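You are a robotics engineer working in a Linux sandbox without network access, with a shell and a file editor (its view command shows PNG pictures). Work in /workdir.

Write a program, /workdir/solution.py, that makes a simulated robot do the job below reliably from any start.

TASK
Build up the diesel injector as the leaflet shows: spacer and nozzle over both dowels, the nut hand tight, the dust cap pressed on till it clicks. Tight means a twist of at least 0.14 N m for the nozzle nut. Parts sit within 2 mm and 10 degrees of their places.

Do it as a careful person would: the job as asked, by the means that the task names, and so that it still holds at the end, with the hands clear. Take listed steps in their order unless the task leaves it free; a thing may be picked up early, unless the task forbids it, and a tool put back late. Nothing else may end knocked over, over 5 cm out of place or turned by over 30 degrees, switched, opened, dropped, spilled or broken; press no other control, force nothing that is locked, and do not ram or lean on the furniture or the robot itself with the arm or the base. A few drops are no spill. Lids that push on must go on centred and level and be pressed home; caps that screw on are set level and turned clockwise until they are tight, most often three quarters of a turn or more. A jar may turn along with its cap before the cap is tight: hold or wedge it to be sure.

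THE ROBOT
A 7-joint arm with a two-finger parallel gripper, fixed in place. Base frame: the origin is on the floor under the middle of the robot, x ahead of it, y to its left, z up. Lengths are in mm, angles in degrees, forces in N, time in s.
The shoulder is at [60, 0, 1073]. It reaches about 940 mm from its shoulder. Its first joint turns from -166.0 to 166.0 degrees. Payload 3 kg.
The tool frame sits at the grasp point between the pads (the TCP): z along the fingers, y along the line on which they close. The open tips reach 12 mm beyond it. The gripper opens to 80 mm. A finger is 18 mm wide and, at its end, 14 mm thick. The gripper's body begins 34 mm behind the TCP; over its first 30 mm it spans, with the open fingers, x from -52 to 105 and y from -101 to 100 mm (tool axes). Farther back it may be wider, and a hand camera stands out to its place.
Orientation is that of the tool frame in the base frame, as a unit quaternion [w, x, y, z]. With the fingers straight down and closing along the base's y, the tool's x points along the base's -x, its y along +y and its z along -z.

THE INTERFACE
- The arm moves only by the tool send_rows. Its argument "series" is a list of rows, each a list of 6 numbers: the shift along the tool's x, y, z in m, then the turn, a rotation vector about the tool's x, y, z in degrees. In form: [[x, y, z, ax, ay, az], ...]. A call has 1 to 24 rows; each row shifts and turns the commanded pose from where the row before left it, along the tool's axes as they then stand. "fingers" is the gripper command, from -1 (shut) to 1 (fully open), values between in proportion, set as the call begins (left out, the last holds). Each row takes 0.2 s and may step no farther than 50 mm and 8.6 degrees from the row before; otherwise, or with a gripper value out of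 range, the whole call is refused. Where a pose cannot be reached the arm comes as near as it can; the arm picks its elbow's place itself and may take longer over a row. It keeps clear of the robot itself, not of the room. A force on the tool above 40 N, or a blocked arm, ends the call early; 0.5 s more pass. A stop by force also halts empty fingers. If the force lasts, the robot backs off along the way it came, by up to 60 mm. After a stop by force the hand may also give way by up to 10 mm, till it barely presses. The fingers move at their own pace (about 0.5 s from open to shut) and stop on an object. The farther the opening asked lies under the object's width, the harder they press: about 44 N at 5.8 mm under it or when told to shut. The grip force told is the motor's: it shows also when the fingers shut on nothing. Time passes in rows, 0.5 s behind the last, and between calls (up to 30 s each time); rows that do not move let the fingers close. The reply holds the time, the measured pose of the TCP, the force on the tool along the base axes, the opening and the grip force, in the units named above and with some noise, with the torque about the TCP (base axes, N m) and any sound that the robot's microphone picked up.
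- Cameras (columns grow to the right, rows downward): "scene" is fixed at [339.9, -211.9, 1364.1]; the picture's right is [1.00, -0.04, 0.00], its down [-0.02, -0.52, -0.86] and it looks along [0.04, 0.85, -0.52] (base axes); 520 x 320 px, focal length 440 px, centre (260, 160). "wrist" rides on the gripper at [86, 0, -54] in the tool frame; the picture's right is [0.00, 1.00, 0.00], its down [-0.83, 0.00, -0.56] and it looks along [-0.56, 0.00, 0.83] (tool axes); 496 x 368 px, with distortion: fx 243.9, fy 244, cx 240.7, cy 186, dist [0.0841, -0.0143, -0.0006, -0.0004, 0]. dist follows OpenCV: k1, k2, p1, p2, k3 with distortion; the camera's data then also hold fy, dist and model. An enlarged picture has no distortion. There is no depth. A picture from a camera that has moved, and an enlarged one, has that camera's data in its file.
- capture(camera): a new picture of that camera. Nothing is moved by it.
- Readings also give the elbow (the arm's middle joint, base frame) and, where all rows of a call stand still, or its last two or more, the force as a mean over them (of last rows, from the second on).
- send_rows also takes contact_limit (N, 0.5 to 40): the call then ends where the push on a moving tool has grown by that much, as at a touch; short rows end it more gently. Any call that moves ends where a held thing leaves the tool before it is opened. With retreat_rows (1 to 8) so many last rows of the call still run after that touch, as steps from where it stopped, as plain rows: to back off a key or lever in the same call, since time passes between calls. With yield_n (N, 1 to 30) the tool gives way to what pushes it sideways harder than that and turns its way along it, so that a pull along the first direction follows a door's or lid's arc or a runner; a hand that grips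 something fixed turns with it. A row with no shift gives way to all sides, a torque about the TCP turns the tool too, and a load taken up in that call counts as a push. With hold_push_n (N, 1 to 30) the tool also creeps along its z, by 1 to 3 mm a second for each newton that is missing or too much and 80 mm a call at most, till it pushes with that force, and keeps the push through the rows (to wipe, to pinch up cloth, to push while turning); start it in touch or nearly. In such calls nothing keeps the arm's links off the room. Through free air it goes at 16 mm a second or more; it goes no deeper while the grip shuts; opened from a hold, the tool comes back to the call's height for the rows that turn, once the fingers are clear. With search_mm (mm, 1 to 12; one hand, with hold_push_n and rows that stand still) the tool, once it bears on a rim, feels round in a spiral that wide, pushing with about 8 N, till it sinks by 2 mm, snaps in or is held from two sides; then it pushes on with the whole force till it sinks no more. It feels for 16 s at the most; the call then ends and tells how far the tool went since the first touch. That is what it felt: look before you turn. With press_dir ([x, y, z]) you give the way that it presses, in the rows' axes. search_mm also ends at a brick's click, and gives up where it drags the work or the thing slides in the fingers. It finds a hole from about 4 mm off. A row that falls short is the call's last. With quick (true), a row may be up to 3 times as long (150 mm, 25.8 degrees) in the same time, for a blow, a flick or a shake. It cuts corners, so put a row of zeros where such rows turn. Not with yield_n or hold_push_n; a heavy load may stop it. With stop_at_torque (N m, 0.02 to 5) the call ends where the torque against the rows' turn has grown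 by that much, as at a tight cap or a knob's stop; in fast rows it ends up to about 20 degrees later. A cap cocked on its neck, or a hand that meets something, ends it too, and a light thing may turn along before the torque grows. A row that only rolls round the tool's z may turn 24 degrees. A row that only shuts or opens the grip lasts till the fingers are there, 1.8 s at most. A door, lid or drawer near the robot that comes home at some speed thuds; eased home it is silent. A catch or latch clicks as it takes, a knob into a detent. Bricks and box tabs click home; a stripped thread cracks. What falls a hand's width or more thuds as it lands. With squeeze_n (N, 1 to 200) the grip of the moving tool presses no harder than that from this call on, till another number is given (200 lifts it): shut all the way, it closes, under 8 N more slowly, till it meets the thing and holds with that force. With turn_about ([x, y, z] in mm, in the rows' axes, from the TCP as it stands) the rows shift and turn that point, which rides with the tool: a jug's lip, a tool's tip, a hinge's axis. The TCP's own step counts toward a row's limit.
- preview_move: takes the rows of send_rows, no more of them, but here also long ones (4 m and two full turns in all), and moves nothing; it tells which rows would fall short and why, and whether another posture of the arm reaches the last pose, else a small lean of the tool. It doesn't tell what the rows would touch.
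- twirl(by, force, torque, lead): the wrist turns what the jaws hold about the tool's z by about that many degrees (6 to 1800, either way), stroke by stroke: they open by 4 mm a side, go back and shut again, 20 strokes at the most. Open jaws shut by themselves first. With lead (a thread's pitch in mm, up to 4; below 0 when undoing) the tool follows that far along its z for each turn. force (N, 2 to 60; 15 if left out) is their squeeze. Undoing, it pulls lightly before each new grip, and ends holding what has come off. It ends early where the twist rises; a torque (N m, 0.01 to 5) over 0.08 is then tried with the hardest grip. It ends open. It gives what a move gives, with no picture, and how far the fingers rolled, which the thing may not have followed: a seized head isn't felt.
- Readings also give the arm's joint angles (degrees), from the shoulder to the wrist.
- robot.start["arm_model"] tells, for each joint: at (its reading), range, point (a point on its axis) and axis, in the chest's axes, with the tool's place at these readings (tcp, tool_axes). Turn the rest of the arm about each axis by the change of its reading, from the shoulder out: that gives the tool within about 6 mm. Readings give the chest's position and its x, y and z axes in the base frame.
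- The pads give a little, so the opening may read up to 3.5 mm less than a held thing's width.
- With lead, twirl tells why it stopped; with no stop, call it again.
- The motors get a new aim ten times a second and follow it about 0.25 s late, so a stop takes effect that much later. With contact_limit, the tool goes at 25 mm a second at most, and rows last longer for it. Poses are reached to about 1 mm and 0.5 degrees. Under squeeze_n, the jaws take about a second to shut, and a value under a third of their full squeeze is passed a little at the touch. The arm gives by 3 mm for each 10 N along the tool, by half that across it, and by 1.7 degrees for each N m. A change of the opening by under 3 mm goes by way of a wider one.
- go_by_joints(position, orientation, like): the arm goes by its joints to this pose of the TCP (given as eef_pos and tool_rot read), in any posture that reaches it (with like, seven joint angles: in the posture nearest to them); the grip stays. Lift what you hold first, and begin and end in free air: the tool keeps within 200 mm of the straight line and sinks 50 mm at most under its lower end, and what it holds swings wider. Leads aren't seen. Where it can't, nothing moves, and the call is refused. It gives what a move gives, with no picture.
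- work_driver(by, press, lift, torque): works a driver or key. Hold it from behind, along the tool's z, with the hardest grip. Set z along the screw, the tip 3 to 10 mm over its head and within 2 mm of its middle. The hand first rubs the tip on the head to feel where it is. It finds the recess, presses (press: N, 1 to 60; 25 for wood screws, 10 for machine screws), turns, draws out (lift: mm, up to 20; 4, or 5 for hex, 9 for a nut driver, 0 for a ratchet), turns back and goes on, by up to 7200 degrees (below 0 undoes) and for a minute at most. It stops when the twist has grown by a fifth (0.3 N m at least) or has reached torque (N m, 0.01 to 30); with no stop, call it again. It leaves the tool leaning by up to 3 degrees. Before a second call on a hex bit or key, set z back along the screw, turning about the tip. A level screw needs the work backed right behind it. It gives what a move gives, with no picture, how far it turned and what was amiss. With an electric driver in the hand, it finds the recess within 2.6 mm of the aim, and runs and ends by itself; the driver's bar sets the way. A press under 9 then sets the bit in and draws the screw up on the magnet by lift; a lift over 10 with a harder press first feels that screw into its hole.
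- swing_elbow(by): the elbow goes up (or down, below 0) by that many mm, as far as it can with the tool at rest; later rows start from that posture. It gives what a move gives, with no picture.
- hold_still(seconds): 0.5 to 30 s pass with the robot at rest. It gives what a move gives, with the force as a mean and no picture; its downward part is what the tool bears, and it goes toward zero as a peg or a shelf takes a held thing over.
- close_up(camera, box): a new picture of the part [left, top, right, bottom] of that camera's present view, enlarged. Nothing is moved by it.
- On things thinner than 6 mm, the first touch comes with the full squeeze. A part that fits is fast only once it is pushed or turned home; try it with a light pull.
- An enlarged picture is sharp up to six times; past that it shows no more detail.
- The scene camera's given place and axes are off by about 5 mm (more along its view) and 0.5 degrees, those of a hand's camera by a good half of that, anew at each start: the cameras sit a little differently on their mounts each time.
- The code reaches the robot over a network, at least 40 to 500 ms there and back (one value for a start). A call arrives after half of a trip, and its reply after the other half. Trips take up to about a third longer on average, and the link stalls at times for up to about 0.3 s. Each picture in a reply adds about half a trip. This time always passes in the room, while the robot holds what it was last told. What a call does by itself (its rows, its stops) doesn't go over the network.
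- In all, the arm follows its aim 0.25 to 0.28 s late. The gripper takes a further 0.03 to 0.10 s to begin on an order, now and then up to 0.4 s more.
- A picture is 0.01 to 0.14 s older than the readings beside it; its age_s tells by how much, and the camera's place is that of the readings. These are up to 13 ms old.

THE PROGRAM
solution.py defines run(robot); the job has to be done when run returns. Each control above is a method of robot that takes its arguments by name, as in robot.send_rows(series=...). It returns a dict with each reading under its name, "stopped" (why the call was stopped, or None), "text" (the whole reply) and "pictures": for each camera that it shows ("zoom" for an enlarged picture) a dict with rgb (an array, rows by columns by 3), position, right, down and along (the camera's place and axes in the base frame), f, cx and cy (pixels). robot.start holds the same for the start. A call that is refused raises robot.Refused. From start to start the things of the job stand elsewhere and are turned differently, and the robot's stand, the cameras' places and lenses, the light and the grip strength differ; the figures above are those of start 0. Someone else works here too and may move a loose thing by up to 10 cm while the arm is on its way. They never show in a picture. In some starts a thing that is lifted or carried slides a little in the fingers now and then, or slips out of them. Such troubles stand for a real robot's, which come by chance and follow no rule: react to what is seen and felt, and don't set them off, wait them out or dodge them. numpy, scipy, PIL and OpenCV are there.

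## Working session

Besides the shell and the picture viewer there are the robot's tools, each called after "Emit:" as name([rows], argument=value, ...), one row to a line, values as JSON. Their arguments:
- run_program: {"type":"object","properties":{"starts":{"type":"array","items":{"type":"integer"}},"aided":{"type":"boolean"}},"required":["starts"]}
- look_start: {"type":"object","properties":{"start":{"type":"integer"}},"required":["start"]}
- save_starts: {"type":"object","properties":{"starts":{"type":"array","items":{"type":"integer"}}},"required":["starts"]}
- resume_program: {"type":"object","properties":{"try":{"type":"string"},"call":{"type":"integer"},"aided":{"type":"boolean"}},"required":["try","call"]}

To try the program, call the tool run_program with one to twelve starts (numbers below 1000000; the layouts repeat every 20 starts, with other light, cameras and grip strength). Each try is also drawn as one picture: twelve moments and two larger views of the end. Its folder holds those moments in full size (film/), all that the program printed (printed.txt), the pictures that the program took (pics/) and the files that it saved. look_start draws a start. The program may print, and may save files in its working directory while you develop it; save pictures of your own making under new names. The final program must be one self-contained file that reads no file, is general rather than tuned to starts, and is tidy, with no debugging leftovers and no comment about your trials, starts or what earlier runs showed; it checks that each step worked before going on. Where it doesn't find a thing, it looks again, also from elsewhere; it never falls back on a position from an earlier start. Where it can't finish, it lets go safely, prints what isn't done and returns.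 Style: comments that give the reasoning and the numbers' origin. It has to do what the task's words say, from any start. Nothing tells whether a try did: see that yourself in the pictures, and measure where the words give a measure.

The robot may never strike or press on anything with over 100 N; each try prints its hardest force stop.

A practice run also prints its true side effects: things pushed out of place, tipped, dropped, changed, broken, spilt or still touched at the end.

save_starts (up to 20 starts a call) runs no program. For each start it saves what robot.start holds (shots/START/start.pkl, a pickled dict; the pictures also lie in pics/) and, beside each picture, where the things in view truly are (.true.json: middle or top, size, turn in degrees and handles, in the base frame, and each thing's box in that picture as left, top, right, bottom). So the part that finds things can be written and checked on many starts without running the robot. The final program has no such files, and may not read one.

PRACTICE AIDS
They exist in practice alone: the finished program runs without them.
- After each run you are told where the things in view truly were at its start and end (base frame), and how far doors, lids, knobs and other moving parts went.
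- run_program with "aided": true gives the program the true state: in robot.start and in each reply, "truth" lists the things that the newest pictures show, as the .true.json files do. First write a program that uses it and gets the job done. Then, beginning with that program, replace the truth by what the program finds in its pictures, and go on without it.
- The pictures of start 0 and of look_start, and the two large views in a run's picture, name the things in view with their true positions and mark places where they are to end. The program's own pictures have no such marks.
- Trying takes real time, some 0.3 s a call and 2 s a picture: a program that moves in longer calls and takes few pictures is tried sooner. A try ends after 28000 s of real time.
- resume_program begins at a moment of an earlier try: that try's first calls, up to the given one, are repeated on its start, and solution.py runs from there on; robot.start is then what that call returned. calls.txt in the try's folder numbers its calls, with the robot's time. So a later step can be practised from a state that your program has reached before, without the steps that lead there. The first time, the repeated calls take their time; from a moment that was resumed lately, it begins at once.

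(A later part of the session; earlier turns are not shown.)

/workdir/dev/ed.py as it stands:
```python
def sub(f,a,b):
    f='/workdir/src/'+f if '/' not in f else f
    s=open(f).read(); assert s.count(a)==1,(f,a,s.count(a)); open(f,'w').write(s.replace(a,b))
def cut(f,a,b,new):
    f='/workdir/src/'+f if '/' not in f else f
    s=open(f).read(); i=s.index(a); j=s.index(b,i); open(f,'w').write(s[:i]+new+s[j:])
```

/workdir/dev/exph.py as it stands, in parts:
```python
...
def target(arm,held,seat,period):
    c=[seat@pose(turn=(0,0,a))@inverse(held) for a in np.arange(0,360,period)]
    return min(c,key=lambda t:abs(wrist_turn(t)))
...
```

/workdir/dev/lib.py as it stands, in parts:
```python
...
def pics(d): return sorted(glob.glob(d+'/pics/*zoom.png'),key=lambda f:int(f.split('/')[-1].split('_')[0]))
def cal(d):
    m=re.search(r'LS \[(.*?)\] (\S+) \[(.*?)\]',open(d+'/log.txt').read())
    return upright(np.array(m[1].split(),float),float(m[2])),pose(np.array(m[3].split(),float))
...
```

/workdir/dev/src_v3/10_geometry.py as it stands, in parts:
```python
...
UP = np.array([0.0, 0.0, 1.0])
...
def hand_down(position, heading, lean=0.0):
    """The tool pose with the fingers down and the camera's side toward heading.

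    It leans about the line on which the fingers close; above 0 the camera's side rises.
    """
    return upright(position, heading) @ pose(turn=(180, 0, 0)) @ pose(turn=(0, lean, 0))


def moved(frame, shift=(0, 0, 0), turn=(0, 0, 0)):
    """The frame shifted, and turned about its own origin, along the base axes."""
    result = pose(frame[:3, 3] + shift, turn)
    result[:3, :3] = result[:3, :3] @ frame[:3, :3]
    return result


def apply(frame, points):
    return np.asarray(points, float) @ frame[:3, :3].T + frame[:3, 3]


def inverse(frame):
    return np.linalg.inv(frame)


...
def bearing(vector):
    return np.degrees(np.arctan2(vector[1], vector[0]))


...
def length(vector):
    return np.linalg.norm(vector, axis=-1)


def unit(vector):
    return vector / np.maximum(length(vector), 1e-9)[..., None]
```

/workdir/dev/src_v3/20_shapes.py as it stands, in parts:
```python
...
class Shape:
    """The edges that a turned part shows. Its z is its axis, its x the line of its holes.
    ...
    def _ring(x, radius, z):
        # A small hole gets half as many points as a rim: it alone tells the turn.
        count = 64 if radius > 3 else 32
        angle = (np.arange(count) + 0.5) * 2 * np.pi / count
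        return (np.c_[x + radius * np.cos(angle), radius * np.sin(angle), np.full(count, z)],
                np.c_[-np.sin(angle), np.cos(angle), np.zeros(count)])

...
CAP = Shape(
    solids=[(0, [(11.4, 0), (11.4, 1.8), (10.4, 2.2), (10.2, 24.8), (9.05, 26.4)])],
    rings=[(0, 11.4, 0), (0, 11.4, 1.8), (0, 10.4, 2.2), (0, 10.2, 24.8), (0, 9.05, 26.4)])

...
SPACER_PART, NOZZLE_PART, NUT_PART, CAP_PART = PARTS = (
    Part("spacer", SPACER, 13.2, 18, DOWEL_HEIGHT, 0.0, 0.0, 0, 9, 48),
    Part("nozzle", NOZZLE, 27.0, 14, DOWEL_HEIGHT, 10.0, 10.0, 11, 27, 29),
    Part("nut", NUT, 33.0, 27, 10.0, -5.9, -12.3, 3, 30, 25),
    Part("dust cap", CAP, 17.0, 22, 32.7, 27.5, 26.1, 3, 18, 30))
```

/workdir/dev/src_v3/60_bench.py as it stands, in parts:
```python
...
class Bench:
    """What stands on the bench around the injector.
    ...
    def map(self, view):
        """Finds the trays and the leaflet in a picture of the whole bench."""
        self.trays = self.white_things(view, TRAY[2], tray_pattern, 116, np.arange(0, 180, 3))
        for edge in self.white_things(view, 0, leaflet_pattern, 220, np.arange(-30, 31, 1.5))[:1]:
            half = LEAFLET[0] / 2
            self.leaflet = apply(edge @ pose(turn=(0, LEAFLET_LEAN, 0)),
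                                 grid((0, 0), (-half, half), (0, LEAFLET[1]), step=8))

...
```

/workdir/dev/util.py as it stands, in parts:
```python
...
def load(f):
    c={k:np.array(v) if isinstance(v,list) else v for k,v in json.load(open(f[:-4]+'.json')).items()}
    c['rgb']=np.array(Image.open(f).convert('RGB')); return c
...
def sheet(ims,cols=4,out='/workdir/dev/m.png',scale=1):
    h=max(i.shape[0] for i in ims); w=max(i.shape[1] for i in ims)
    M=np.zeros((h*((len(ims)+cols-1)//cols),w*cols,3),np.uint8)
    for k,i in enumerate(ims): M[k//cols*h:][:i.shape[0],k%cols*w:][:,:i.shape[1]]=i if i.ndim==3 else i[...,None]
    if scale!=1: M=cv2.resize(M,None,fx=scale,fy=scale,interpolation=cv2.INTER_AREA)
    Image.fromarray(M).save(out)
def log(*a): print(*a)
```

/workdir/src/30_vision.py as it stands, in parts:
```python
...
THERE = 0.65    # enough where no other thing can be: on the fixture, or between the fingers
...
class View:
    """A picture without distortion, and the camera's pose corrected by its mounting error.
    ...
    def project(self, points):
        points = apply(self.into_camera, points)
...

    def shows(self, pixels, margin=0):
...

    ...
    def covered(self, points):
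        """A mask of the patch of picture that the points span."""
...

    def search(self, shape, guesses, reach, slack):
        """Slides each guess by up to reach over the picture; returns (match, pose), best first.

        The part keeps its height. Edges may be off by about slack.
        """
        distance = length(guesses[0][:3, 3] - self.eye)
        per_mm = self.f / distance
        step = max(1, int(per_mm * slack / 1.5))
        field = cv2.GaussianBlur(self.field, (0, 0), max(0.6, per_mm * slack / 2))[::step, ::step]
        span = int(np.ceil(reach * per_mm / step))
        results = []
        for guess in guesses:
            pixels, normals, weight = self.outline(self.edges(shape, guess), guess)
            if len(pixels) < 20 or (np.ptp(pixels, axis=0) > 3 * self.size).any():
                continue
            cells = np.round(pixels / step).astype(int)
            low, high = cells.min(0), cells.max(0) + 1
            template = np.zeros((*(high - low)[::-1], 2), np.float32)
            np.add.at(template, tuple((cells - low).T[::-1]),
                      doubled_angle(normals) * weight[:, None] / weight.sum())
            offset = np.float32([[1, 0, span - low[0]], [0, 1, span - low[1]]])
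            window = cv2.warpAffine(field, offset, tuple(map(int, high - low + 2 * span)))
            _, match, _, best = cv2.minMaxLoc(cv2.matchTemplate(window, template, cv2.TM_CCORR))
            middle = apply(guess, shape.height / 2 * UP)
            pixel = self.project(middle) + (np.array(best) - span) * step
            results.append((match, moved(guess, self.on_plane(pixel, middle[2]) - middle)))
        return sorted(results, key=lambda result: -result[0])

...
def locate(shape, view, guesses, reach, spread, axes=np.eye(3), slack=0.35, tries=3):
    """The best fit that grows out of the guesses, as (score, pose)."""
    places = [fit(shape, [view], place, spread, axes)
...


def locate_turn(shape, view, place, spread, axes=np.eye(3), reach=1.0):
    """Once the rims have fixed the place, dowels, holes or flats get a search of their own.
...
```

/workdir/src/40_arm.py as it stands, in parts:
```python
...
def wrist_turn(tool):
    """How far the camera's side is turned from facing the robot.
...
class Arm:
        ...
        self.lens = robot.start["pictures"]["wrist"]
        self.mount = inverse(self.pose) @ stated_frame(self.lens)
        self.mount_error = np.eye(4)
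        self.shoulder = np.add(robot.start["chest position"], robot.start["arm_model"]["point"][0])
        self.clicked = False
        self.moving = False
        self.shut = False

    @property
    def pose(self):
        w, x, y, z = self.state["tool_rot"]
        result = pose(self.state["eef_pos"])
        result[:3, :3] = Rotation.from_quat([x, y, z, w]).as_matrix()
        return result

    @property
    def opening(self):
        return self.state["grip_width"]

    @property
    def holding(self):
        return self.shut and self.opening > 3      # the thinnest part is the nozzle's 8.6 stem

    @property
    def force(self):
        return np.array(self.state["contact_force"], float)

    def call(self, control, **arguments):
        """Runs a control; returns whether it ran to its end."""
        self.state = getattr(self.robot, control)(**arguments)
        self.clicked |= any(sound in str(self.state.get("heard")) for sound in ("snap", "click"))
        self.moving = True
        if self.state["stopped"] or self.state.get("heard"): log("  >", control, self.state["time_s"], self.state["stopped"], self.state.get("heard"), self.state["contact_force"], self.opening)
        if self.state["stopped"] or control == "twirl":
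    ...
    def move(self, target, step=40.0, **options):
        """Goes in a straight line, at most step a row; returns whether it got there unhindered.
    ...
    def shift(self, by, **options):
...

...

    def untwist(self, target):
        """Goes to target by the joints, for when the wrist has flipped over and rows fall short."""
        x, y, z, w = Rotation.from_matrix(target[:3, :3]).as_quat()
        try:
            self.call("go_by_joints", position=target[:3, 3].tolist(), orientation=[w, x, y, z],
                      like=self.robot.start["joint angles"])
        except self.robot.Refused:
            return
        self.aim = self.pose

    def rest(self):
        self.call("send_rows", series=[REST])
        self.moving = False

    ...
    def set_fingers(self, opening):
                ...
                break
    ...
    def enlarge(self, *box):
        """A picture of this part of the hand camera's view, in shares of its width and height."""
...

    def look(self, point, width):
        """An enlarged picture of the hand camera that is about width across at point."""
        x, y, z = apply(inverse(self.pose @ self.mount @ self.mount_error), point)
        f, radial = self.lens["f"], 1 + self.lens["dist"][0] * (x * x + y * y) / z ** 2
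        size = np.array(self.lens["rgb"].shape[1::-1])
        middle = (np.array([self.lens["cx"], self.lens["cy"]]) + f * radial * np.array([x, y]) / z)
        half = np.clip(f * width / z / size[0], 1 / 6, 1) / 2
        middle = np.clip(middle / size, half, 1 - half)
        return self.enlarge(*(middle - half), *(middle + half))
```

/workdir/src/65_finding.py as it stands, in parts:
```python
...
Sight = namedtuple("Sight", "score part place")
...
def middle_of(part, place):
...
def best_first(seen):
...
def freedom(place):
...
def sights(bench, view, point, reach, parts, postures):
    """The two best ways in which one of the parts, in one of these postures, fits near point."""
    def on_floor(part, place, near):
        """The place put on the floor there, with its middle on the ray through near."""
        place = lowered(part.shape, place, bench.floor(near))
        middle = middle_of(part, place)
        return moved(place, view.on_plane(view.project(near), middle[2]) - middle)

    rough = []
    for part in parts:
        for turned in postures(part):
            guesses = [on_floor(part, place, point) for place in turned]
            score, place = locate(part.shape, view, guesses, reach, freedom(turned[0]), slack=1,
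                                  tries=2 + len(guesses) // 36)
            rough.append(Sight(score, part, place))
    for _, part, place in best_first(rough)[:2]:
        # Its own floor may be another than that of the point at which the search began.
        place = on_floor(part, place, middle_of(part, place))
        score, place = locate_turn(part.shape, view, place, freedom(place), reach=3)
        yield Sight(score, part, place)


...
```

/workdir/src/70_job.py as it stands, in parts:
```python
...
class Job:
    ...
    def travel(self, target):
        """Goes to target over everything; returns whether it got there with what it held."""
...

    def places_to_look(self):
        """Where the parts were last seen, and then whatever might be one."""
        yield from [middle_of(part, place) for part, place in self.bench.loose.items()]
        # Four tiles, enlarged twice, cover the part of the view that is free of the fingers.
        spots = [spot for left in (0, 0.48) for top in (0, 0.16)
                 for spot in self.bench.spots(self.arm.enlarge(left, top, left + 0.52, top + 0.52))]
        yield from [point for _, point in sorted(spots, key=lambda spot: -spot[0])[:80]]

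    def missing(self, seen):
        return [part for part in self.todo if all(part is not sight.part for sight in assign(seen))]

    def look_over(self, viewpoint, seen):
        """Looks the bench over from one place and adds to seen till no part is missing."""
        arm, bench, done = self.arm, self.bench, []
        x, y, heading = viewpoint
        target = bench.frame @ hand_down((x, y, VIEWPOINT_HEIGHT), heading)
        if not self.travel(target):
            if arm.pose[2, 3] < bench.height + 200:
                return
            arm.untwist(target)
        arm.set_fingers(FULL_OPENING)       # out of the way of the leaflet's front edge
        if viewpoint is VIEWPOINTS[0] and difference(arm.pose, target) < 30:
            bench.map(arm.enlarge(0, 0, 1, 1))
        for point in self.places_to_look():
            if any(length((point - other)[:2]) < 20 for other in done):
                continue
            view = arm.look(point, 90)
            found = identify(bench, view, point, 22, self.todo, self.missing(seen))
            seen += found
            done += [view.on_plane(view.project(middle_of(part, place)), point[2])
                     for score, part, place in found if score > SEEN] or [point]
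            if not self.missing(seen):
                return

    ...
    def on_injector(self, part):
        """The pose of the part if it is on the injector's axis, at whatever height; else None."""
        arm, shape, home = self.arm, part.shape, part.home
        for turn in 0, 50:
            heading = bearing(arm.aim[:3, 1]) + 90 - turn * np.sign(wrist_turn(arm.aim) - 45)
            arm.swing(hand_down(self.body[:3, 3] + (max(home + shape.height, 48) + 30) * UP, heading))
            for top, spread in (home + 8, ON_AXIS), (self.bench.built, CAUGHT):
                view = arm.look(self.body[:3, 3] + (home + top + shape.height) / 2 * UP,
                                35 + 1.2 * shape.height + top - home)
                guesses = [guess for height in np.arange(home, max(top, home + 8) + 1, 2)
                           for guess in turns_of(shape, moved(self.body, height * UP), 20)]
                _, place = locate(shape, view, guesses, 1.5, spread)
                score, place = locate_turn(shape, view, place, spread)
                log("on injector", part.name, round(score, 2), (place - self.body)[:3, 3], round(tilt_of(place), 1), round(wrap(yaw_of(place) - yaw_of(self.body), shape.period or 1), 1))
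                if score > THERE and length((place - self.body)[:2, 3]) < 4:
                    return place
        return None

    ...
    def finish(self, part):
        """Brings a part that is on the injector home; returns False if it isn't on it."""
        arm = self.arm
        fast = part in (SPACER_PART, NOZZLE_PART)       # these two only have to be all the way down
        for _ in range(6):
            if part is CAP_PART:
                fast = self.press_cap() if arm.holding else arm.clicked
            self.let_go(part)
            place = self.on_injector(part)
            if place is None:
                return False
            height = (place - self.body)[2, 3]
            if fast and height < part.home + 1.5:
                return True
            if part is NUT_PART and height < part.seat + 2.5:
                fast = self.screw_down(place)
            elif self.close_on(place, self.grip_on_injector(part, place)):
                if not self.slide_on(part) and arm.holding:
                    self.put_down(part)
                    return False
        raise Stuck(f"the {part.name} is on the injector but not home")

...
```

View /workdir/dev/m.png

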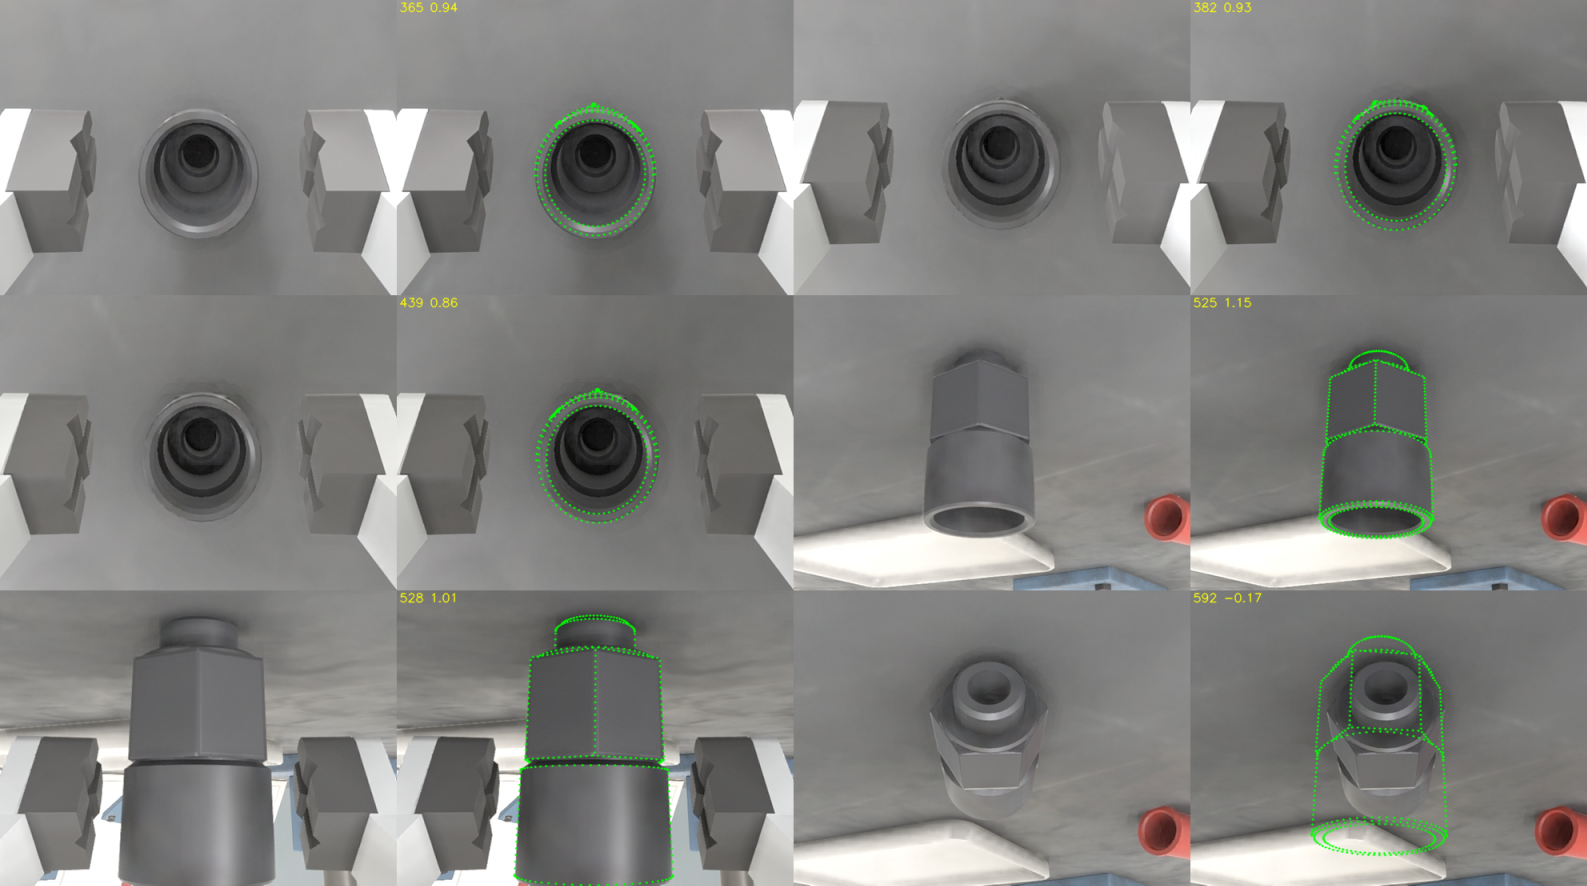

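```bash
cd /workdir && cat > /tmp/e2.py <<'E'
exec(open('/workdir/dev/ed.py').read())
sub('30_vision.py','''    def search(self, shape''','''    def red_share(self, points):
        """How much of that patch is red. The cap has over twice as much red as green."""
        colours = self.rgb[self.covered(points) > 0]
        return np.sum(colours[:, 0] > 1.5 * colours[:, 1] + 5) / max(len(colours), 1)

    def search(self, shape''')
sub('65_finding.py','''    rough = []
''','''    def sight(part, score, place):
        """Only the cap is red, and that shows even when it is half hidden."""
        red = view.red_share(apply(place, part.shape.points))
        return Sight(score * (red > 0.25 if part is CAP_PART else red < 0.5), part, place)

    rough = []
''')
sub('65_finding.py','''            score, place = locate(part.shape, view, guesses, reach, freedom(turned[0]), slack=1,
                                  tries=2 + len(guesses) // 36)
            rough.append(Sight(score, part, place))
''','''            rough.append(sight(part, *locate(part.shape, view, guesses, reach, freedom(turned[0]),
                                             slack=1, tries=2 + len(guesses) // 36)))
''')
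sub('65_finding.py','''        score, place = locate_turn(part.shape, view, place, freedom(place), reach=3)
        yield Sight(score, part, place)
''','''        yield sight(part, *locate_turn(part.shape, view, place, freedom(place), reach=3))
''')
sub('70_job.py','''                if score > THERE and length((place - self.body)[:2, 3]) < 4:
                    return place
''','''                aside, ray = (place - self.body)[:2, 3], middle_of(part, place) - view.eye
                if score > THERE and length(aside) < 4:
                    # One picture is unsure of distance; the ray's nearest point to the axis isn't.
                    return moved(place, -ray * (aside @ ray[:2]) / (ray[:2] @ ray[:2]))
''')
sub('70_job.py','''            height = (place - self.body)[2, 3]
            if fast''','''            height = (place - self.body)[2, 3]
            log("above home", round(height - part.home, 2))
            if fast''')
cut('40_arm.py','    def look(self','XXXX' ,'') if False else None
s=open('/workdir/src/40_arm.py').read()
s=s[:s.index('    def look(self')]+'''    def in_picture(self, point):
        """Where the hand camera sees point, in shares of its width and height, and how far off."""
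        x, y, z = apply(inverse(self.pose @ self.mount @ self.mount_error), point)
        lens, ray = self.lens, np.array([x, y]) / max(z, 1)
        pixel = [lens["cx"], lens["cy"]] + lens["f"] * (1 + lens["dist"][0] * ray @ ray) * ray
        return pixel / lens["rgb"].shape[1::-1], max(z, 1)

    def sees(self, point):
        """Whether point is in the hand camera's view, clear of the fingers at its lower edge."""
        x, y = self.in_picture(point)[0]
        return 0 < x < 1 and 0 < y < 0.75

    def look(self, point, width):
        """An enlarged picture of the hand camera that is about width across at point."""
        middle, depth = self.in_picture(point)
        half = np.clip(self.lens["f"] * width / depth / self.lens["rgb"].shape[1], 1 / 6, 1) / 2
        middle = np.clip(middle, half, 1 - half)
        return self.enlarge(*(middle - half), *(middle + half))
'''
open('/workdir/src/40_arm.py','w').write(s)
cut('70_job.py','    def places_to_look(','    def missing(','''    def places_to_look(self, seen):
        """Where the parts were last seen, and then whatever might be one."""
        last = {part: middle_of(part, place) for part, place in self.bench.loose.items()}
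        yield from filter(self.arm.sees, last.values())
        if all(part in last and not self.arm.sees(last[part]) for part in self.missing(seen)):
            return
        # Four tiles, enlarged twice, cover the part of the view that is free of the fingers.
        spots = [spot for left in (0, 0.48) for top in (0, 0.16)
                 for spot in self.bench.spots(self.arm.enlarge(left, top, left + 0.52, top + 0.52))]
        yield from [point for _, point in sorted(spots, key=lambda spot: -spot[0])[:80]]

''')
sub('70_job.py','self.places_to_look():','self.places_to_look(seen):')
E
python3 /tmp/e2.py && cat > dev/t21.py <<'E'
exec(open('/workdir/dev/lib.py').read())
d='runs/023_start44'; body,E=cal(d); ims=[]
pt=np.array([617,-62,751.])
for f in pics(d):
    c=json.load(open(f[:-4]+'.json')); n=int(f.split('/')[-1].split('_')[0])
    if n>250 and c['f']>700:
        v=View(load(f),E)
        if not v.shows(v.project(pt),60): continue
        B=Bench(body); s=best_first(sights(B,v,pt,10,[CAP_PART],fallen))[0]
        cosv=-unit(v.eye-pt)@s.place[:3,2]
        print(n,round(s.score,2),round(cosv,2),v.red_share(apply(s.place,CAP.points)))
        if cosv>.15:
            u=v.project(pt).astype(int); im=(255*(v.rgb/255.)**.7).astype(np.uint8)
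            k=4; im=cv2.resize(cv2.copyMakeBorder(im,80,80,80,80,0)[u[1]:u[1]+160,u[0]:u[0]+160],None,fx=k,fy=k,interpolation=cv2.INTER_CUBIC)
            for r in 7,8,9,10,11.4:
                for p in v.project(apply(s.place,Shape._ring(0,r,0)[0][::2])): cv2.circle(im,tuple(np.int32((p-u+80+.5)*k)),1,(0,255,0),-1)
            ims.append(im)
        if len(ims)>3: break
sheet(ims,2)
E
python3 dev/t21.py; cat > dev/elbow.py <<'E'

def _do3(job):
    arm=job.arm
    def show(t): log(t,arm.state["time_s"],np.round(arm.state["joint angles"]),arm.state["elbow"],arm.state["stopped"])
    V=job.bench.frame@hand_down((-140,0,360),180)
    show("after body")
    for k,(x,y,h,l) in enumerate([(-80,-300,300,40),(-80,300,90,-30),(50,150,20,25)]):
        job.travel(V); show("view")
        arm.call("swing_elbow",by=300); show("swung"); log(arm.state["text"][:300], (arm.pose-V)[:3,3])
        job.travel(job.bench.frame@hand_down((x,y,220),h,l)); show("there")
    job.travel(V); show("view")
    arm.untwist(V); show("untwisted")
Job.do=_do3
E
./build.sh dev/elbow.py
```

```text
254 1.34 -0.42 0.9728217426059153
307 1.33 -0.42 0.9753023767233359
357 1.34 -0.43 0.9797397463350355
375 1.33 -0.42 0.9708313077297035
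430 1.23 0.21 0.9773713863489425
485 1.23 0.21 0.9691783890332407
515 1.25 -0.53 0.9576517629952744
583 1.21 0.21 0.9695893653828644
649 1.19 0.21 0.9705228031145717
1581 solution.py
```

View /workdir/dev/m.png

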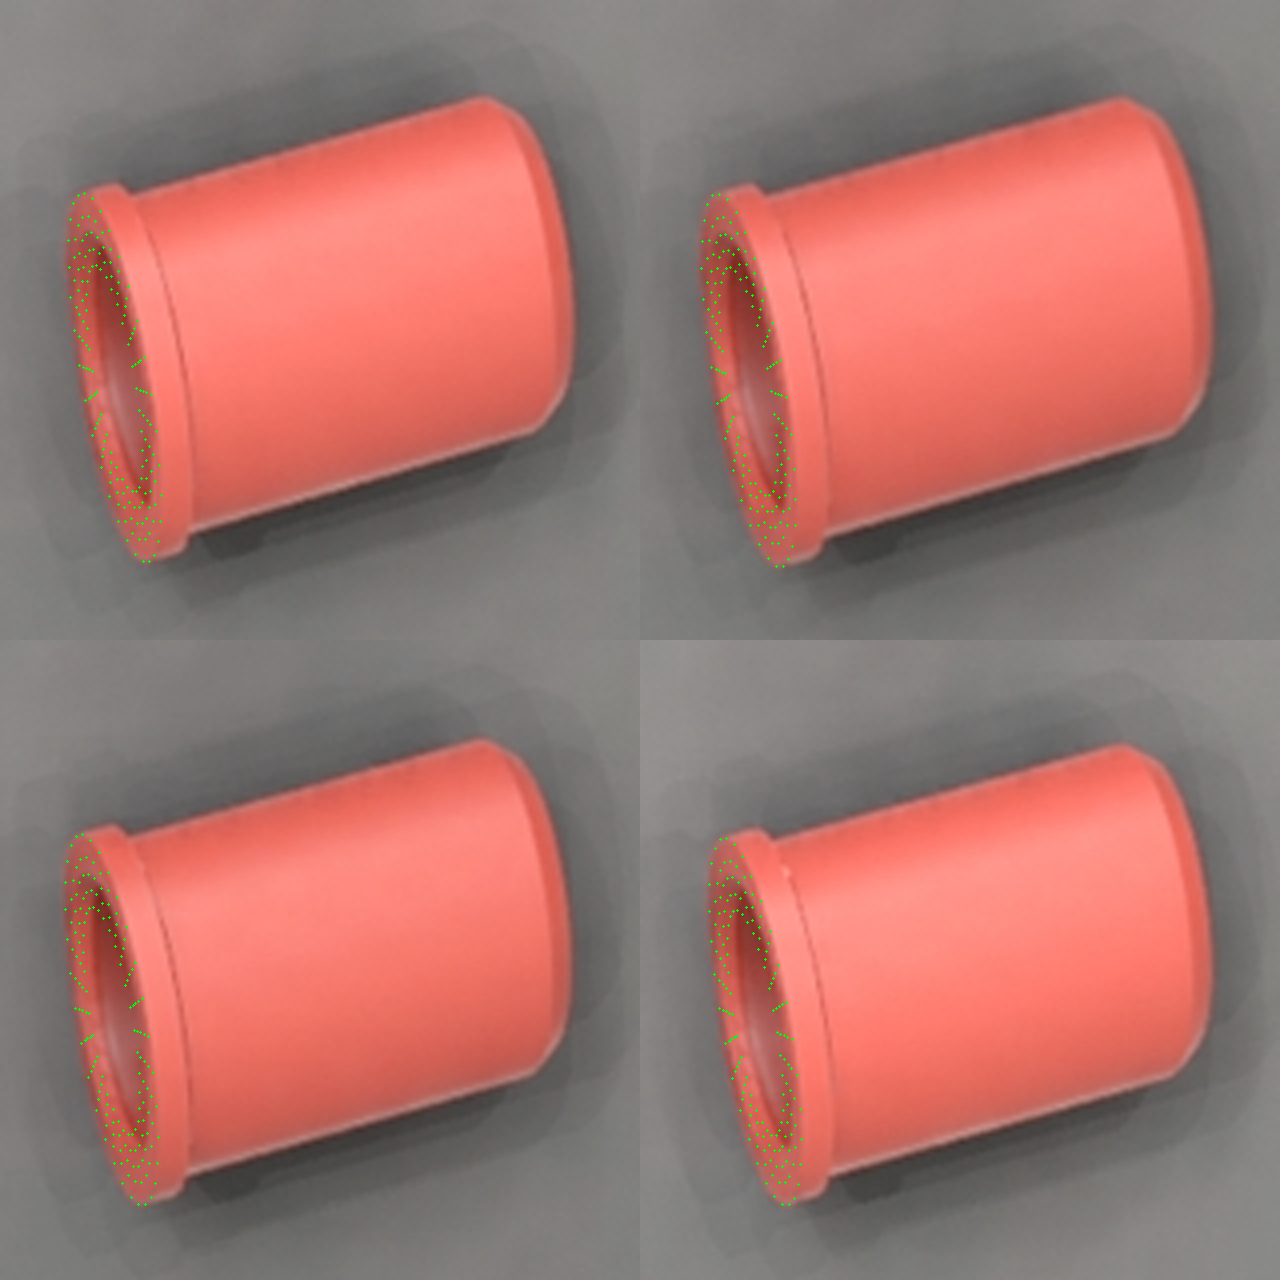

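Emit:
run_program(starts=[43,21])

```text
start 43: the program ran to its end; ended at 73 s after 46 calls; force stops 0; side effects: none; picture: runs/024_start43/film.png
truly, at the start (base frame, mm): spacer disc middle [324.0, 602.0, 745.0], turned -42.0 degrees; injector nozzle middle [123.0, 455.0, 759.0], turned -85.0 degrees; nozzle nut middle [432.0, 568.0, 762.0], turned -106.0 degrees; red dust cap middle [553.0, 318.0, 757.0], turned 158.0 degrees
truly, at the end (base frame, mm): spacer disc middle [324.0, 602.0, 745.0], turned -42.0 degrees; injector nozzle middle [123.0, 455.0, 759.0], turned -85.0 degrees; nozzle nut middle [432.0, 568.0, 762.0], turned -106.0 degrees; red dust cap middle [553.0, 318.0, 757.0], turned 158.0 degrees

start 21: the program ran to its end; ended at 75 s after 42 calls; force stops 0; side effects: none; picture: runs/024_start21/film.png
truly, at the start (base frame, mm): spacer disc middle [578.0, 398.0, 745.0], turned -161.0 degrees; injector nozzle middle [768.0, 165.0, 759.0], turned 18.0 degrees; nozzle nut middle [738.0, 49.0, 762.0], turned -61.0 degrees; red dust cap middle [514.0, -6.0, 753.0], turned 107.0 degrees; white nut tray middle [640.0, -140.0, 746.0], turned -90.0 degrees
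truly, at the end (base frame, mm): spacer disc middle [578.0, 398.0, 745.0], turned -161.0 degrees; injector nozzle middle [768.0, 165.0, 759.0], turned 18.0 degrees; nozzle nut middle [738.0, 49.0, 762.0], turned -61.0 degrees; red dust cap middle [514.0, -6.0, 753.0], turned 107.0 degrees; white nut tray middle [640.0, -140.0, 746.0], turned -90.0 degrees; white nozzle tray middle [640.0, 280.0, 746.0], turned -90.0 degrees
```

```bash
cd /workdir && cut -c1-200 runs/024_start43/log.txt runs/024_start21/log.txt | grep -vE '^(eef|tool|contact|torque|grip|grasp|joint|elbow|chest)'; grep -E "elbow" runs/024_start43/calls.txt | cut -c1-300
```

```text
LS [342.94 442.21 846.34] 135.5 [-2.02 -0.78 -6.14] 6 0.3626890996350635
after body 28.6 [  62.   16.   -5.  132.    2.   32. -136.] [140.8, 139.7, 1357.8] None
view 35.6 [ 51. -30.  10. 144.   5.  66.  12.] [-6.3, -59.1, 1387.2] None
swung 36.5 [ 51. -30.   9. 144.   5.  66.  12.] [-4.0, -61.3, 1385.4] None
time_s: 36.5
out of reach, approached as far as the [-1.19  0.32 -0.74]
there 41.3 [ 37.  -8. -15. 150. -85.  24. -67.] [101.9, 4.5, 1396.9] None
view 46.0 [ 52. -30.   9. 143.   5.  66.  12.] [-3.5, -60.7, 1387.9] None
swung 46.9 [ 52. -30.   9. 143.   5.  66.  12.] [-3.5, -60.7, 1387.9] None
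time_s: 46.9
out of reach, approached as far as the  [0.61 0.52 0.66]
  off 3 [ 5.88 -7.48  2.56] time_s: 50.5 [-35.2, -46.3, 116.1, 97.0, 17.4, 79.7, 118.7]
  off 5 [ 5.78 -7.58  3.06] time_s: 51.3 [-35.1, -46.1, 116.1, 97.2, 17.3, 79.5, 118.5]
  off 5 [ 5.88 -7.58  3.06] time_s: 52.1 [-35.1, -46.1, 116.1, 97.2, 17.3, 79.5, 118.5]
there 52.1 [-35. -46. 116.  97.  17.  80. 118.] [-103.5, 209.1, 1262.6] None
view 55.1 [ 33. -33.  26. 144.  15.  67.   3.] [-51.4, -28.2, 1378.9] None
swung 56.2 [ 42. -31.  18. 144.  10.  66.   8.] [-28.6, -45.0, 1384.0] None
time_s: 56.2
out of reach, approached as far as  [-1.29  1.32 -2.54]
there 62.6 [  49.   14.   20.  129.  -21.   14. -159.] [138.4, 131.9, 1362.0] None
  off 3 [-3.61  0.4  -1.44]  
view 69.8 [ 42. -31.  17. 143.  10.  66.   8.] [-23.8, -45.2, 1381.3] None
untwisted 72.3 [103. -37. -36. 143. -22.  70.  35.] [136.5, -120.9, 1361.8] None
LS [655.29  69.91 845.7 ] 90.1 [-3.12 -0.53 -2.47] 6 0.3256700393831341
after body 33.1 [  -5.   25.   12.  116.   -8.   39. -133.] [269.1, 0.4, 1324.1] None
view 40.4 [ -6. -17.  14. 132.   4.  64.   6.] [47.3, 21.1, 1396.8] None
swung 41.4 [ -6. -17.  14. 132.   4.  64.   5.] [47.3, 21.1, 1396.8] None
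time_s: 41.4
out of reach, approached as far as the ar [-0.99  0.35 -0.8 ]
there 45.4 [-20.   6.  -4. 135. -78.  22. -74.] [163.5, -44.0, 1377.2] None
view 49.4 [ -4. -16.  12. 132.   4.  64.   6.] [52.4, 18.2, 1399.5] None
swung 50.4 [ -4. -16.  12. 132.   4.  64.   6.] [49.3, 20.2, 1400.4] None
time_s: 50.4
out of reach, approached as far as the arm  [ 1.91 -0.85 -0.3 ]
there 54.0 [ 82.  48. -54.  86.  12.  80. 119.] [159.3, 252.3, 1250.4] None
view 57.2 [ 85. -45. -63. 130. -40.  78.  40.] [116.3, -202.7, 1324.3] None
swung 58.9 [ 50. -21. -38. 132. -14.  66.  20.] [63.5, -75.5, 1393.3] None
time_s: 58.9
out of reach, approached as far as  [-0.59 -0.05 -0.9 ]
there 65.5 [  36.   23.  -16.  115.   18.   18. -195.] [233.2, 95.0, 1331.4] None
view 72.4 [ 52. -22. -40. 132. -15.  66.  21.] [68.3, -76.4, 1392.0] None
untwisted 74.4 [ 12. -16.  -3. 132.  -1.  64.   9.] [49.6, -7.5, 1395.9] None
29 36.5 s swing_elbow
34 46.9 s swing_elbow
39 56.2 s swing_elbow
```

```bash
cd /workdir && cat > /tmp/e3.py <<'E'
exec(open('/workdir/dev/ed.py').read())
sub('20_shapes.py','''    rings=[(0, 11.4, 0), (0, 11.4, 1.8), (0, 10.4, 2.2), (0, 10.2, 24.8), (0, 9.05, 26.4)])''',
'''    rings=[(0, 8.2, 0), (0, 11.4, 0), (0, 11.4, 1.8), (0, 10.4, 2.2), (0, 10.2, 24.8),
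           (0, 9.05, 26.4)])''')
cut('40_arm.py','    def untwist(','    def rest(','''    @property
    def twisted(self):
        """Whether the elbow has swung aside, as it does to make up for a wrist at its limit."""
        return abs(self.state["joint angles"][2]) > 30

    def untwist(self, target):
        """Goes to target by the joints, into the posture with the elbow up and the wrist plain."""
        x, y, z, w = Rotation.from_matrix(target[:3, :3]).as_quat()
        plain = [bearing(target[:3, 3] - self.shoulder), -20, 0, 135, 0, 65, -wrist_turn(target)]
        try:
            self.call("go_by_joints", position=target[:3, 3].tolist(), orientation=[w, x, y, z],
                      like=list(map(float, plain)))
        except self.robot.Refused:
            return
        self.aim = self.pose
        log("untwisted", np.round(self.state["joint angles"]))

''')
sub('70_job.py',"        if not self.travel(target):\n            if arm.pose","        if not self.travel(target) or arm.twisted:\n            if arm.pose")
E
python3 /tmp/e3.py; cat > dev/drop.py <<'E'

# development only: each part is let fall once on its way to the injector, to exercise the recovery
_slide_on=Job.slide_on; _dropped=[]
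def _slide(self,part):
    if part in _dropped: return _slide_on(self,part)
    _dropped.append(part); arm=self.arm
    rng=np.random.default_rng(int(arm.state["time_s"]*10))
    start=arm.aim; way=(self.body-start)[:3,3]*[1,1,0]
    share=0 if rng.random()<.5 else rng.uniform(0,max(0,1-60/length(way)))
    arm.shift((rng.uniform(60,120) if share==0 else 140)*UP)
    if share: arm.shift(share*way)
    arm.move(arm.aim@pose(turn=(rng.uniform(-8,8),rng.uniform(8,20),0)))
    arm.set_fingers(50); log("DROPPED",part.name,arm.pose[:3,3],apply(inverse(self.bench.frame),arm.pose[:3,3]))
    return False
Job.slide_on=_slide
E
./build.sh dev/drop.py
```

```text
1591 solution.py
```

Emit:
run_program(starts=[32,33,34,38,39,41])

```text
start 32: the program ran to its end; ended at 1024 s after 526 calls; force stops 0; side effects: none; picture: runs/025_start32/film.png
truly, at the start (base frame, mm): spacer disc middle [282.0, 706.0, 749.0], turned -106.0 degrees; injector nozzle middle [438.0, 577.0, 759.0], turned -151.0 degrees; nozzle nut middle [582.0, 456.0, 762.0], turned 42.0 degrees; red dust cap middle [282.0, 389.0, 753.0], turned -179.0 degrees; white nut tray middle [516.0, 318.0, 746.0], turned -45.0 degrees; leaflet middle [575.0, 678.0, 873.0], turned -41.0 degrees
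truly, at the end (base frame, mm): injector nozzle middle [378.0, 477.0, 875.0], turned -46.0 degrees; nozzle nut middle [378.0, 477.0, 856.0], turned -174.0 degrees; white nut tray middle [516.0, 318.0, 746.0], turned -45.0 degrees
Stopped: the dust cap was not found. Not done: dust cap.

start 33: the program ran to its end; ended at 936 s after 567 calls; force stops 0; side effects: none; picture: runs/025_start33/film.png
truly, at the start (base frame, mm): spacer disc middle [785.0, 92.0, 745.0], turned -148.0 degrees; injector nozzle middle [775.0, 20.0, 759.0], turned 135.0 degrees; nozzle nut middle [530.0, 48.0, 762.0], turned -17.0 degrees; red dust cap middle [600.0, -29.0, 753.0], turned 65.0 degrees; white nut tray middle [640.0, -140.0, 746.0], turned -90.0 degrees
truly, at the end (base frame, mm): spacer disc middle [655.0, 70.0, 851.0], turned -90.0 degrees; injector nozzle middle [655.0, 70.0, 875.0], turned 90.0 degrees; nozzle nut middle [839.0, 63.0, 753.0], turned 2.0 degrees; red dust cap middle [600.0, -29.0, 753.0], turned 65.0 degrees; white nozzle tray middle [640.0, 280.0, 746.0], turned -90.0 degrees
Stopped: the fingers can't get at the nut. Not done: nut, dust cap.

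start 34: the program ran to its end; ended at 1038 s after 662 calls; force stops 0; side effects: injector cap on the floor; picture: runs/025_start34/film.png
truly, at the start (base frame, mm): spacer disc middle [474.0, 284.0, 745.0], turned -33.0 degrees; injector nozzle middle [392.0, 619.0, 763.0], turned -79.0 degrees; nozzle nut middle [469.0, 566.0, 762.0], turned -29.0 degrees; red dust cap middle [410.0, 309.0, 753.0], turned 120.0 degrees; white nut tray middle [622.0, 283.0, 746.0], turned -45.0 degrees
truly, at the end (base frame, mm): injector nozzle middle [484.0, 442.0, 875.0], turned -45.0 degrees; nozzle nut middle [484.0, 442.0, 856.0], turned -123.0 degrees; white nut tray middle [622.0, 283.0, 746.0], turned -45.0 degrees
Stopped: the dust cap was not found. Not done: dust cap.

start 38: the program ran to its end; ended at 1218 s after 711 calls; force stops 1, the hardest at 40 N; side effects: injector cap on the floor; picture: runs/025_start38/film.png
truly, at the start (base frame, mm): spacer disc middle [475.0, 104.0, 745.0], turned -125.0 degrees; injector nozzle middle [447.0, -15.0, 759.0], turned -176.0 degrees; nozzle nut middle [397.0, 15.0, 762.0], turned -58.0 degrees; red dust cap middle [395.0, -46.0, 753.0], turned 157.0 degrees; white nozzle tray middle [540.0, 230.0, 746.0], turned -90.0 degrees
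truly, at the end (base frame, mm): injector nozzle middle [555.0, 20.0, 875.0], turned -90.0 degrees; nozzle nut middle [555.0, 20.0, 856.0], turned -44.0 degrees; white nut tray middle [540.0, -190.0, 746.0], turned -90.0 degrees
Stopped: the dust cap was not found. Not done: dust cap.

start 39: the program ran to its end; ended at 824 s after 474 calls; force stops 0; side effects: none; picture: runs/025_start39/film.png
truly, at the start (base frame, mm): spacer disc middle [341.0, 458.0, 745.0], turned 113.0 degrees; injector nozzle middle [410.0, 663.0, 759.0], turned 28.0 degrees; nozzle nut middle [438.0, 428.0, 762.0], turned 82.0 degrees; red dust cap middle [598.0, 303.0, 757.0], turned 64.0 degrees
truly, at the end (base frame, mm): nozzle nut middle [449.0, 548.0, 856.0], turned 64.0 degrees; red dust cap middle [449.0, 548.0, 885.0], turned 43.0 degrees; white nozzle tray middle [290.0, 686.0, 746.0], turned -45.0 degrees; white nut tray middle [550.0, 316.0, 746.0], turned -48.0 degrees; leaflet middle [753.0, 668.0, 873.0], turned -41.0 degrees

start 41: the program ran to its end; ended at 853 s after 338 calls; force stops 0; side effects: none; picture: runs/025_start41/film.png
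truly, at the start (base frame, mm): spacer disc middle [578.0, 398.0, 745.0], turned -161.0 degrees; injector nozzle middle [768.0, 165.0, 759.0], turned 18.0 degrees; nozzle nut middle [738.0, 49.0, 762.0], turned -61.0 degrees; red dust cap middle [514.0, -6.0, 753.0], turned 107.0 degrees; white nut tray middle [640.0, -140.0, 746.0], turned -90.0 degrees
truly, at the end (base frame, mm): spacer disc middle [655.0, 70.0, 851.0], turned -91.0 degrees; injector nozzle middle [655.0, 70.0, 875.0], turned 89.0 degrees; nozzle nut middle [799.0, 80.0, 753.0], turned 68.0 degrees; red dust cap middle [514.0, -6.0, 753.0], turned 107.0 degrees; white nut tray middle [640.0, -140.0, 746.0], turned -90.0 degrees; white nozzle tray middle [640.0, 280.0, 746.0], turned -90.0 degrees
Stopped: the fingers can't get at the nut. Not done: nut, dust cap.
```

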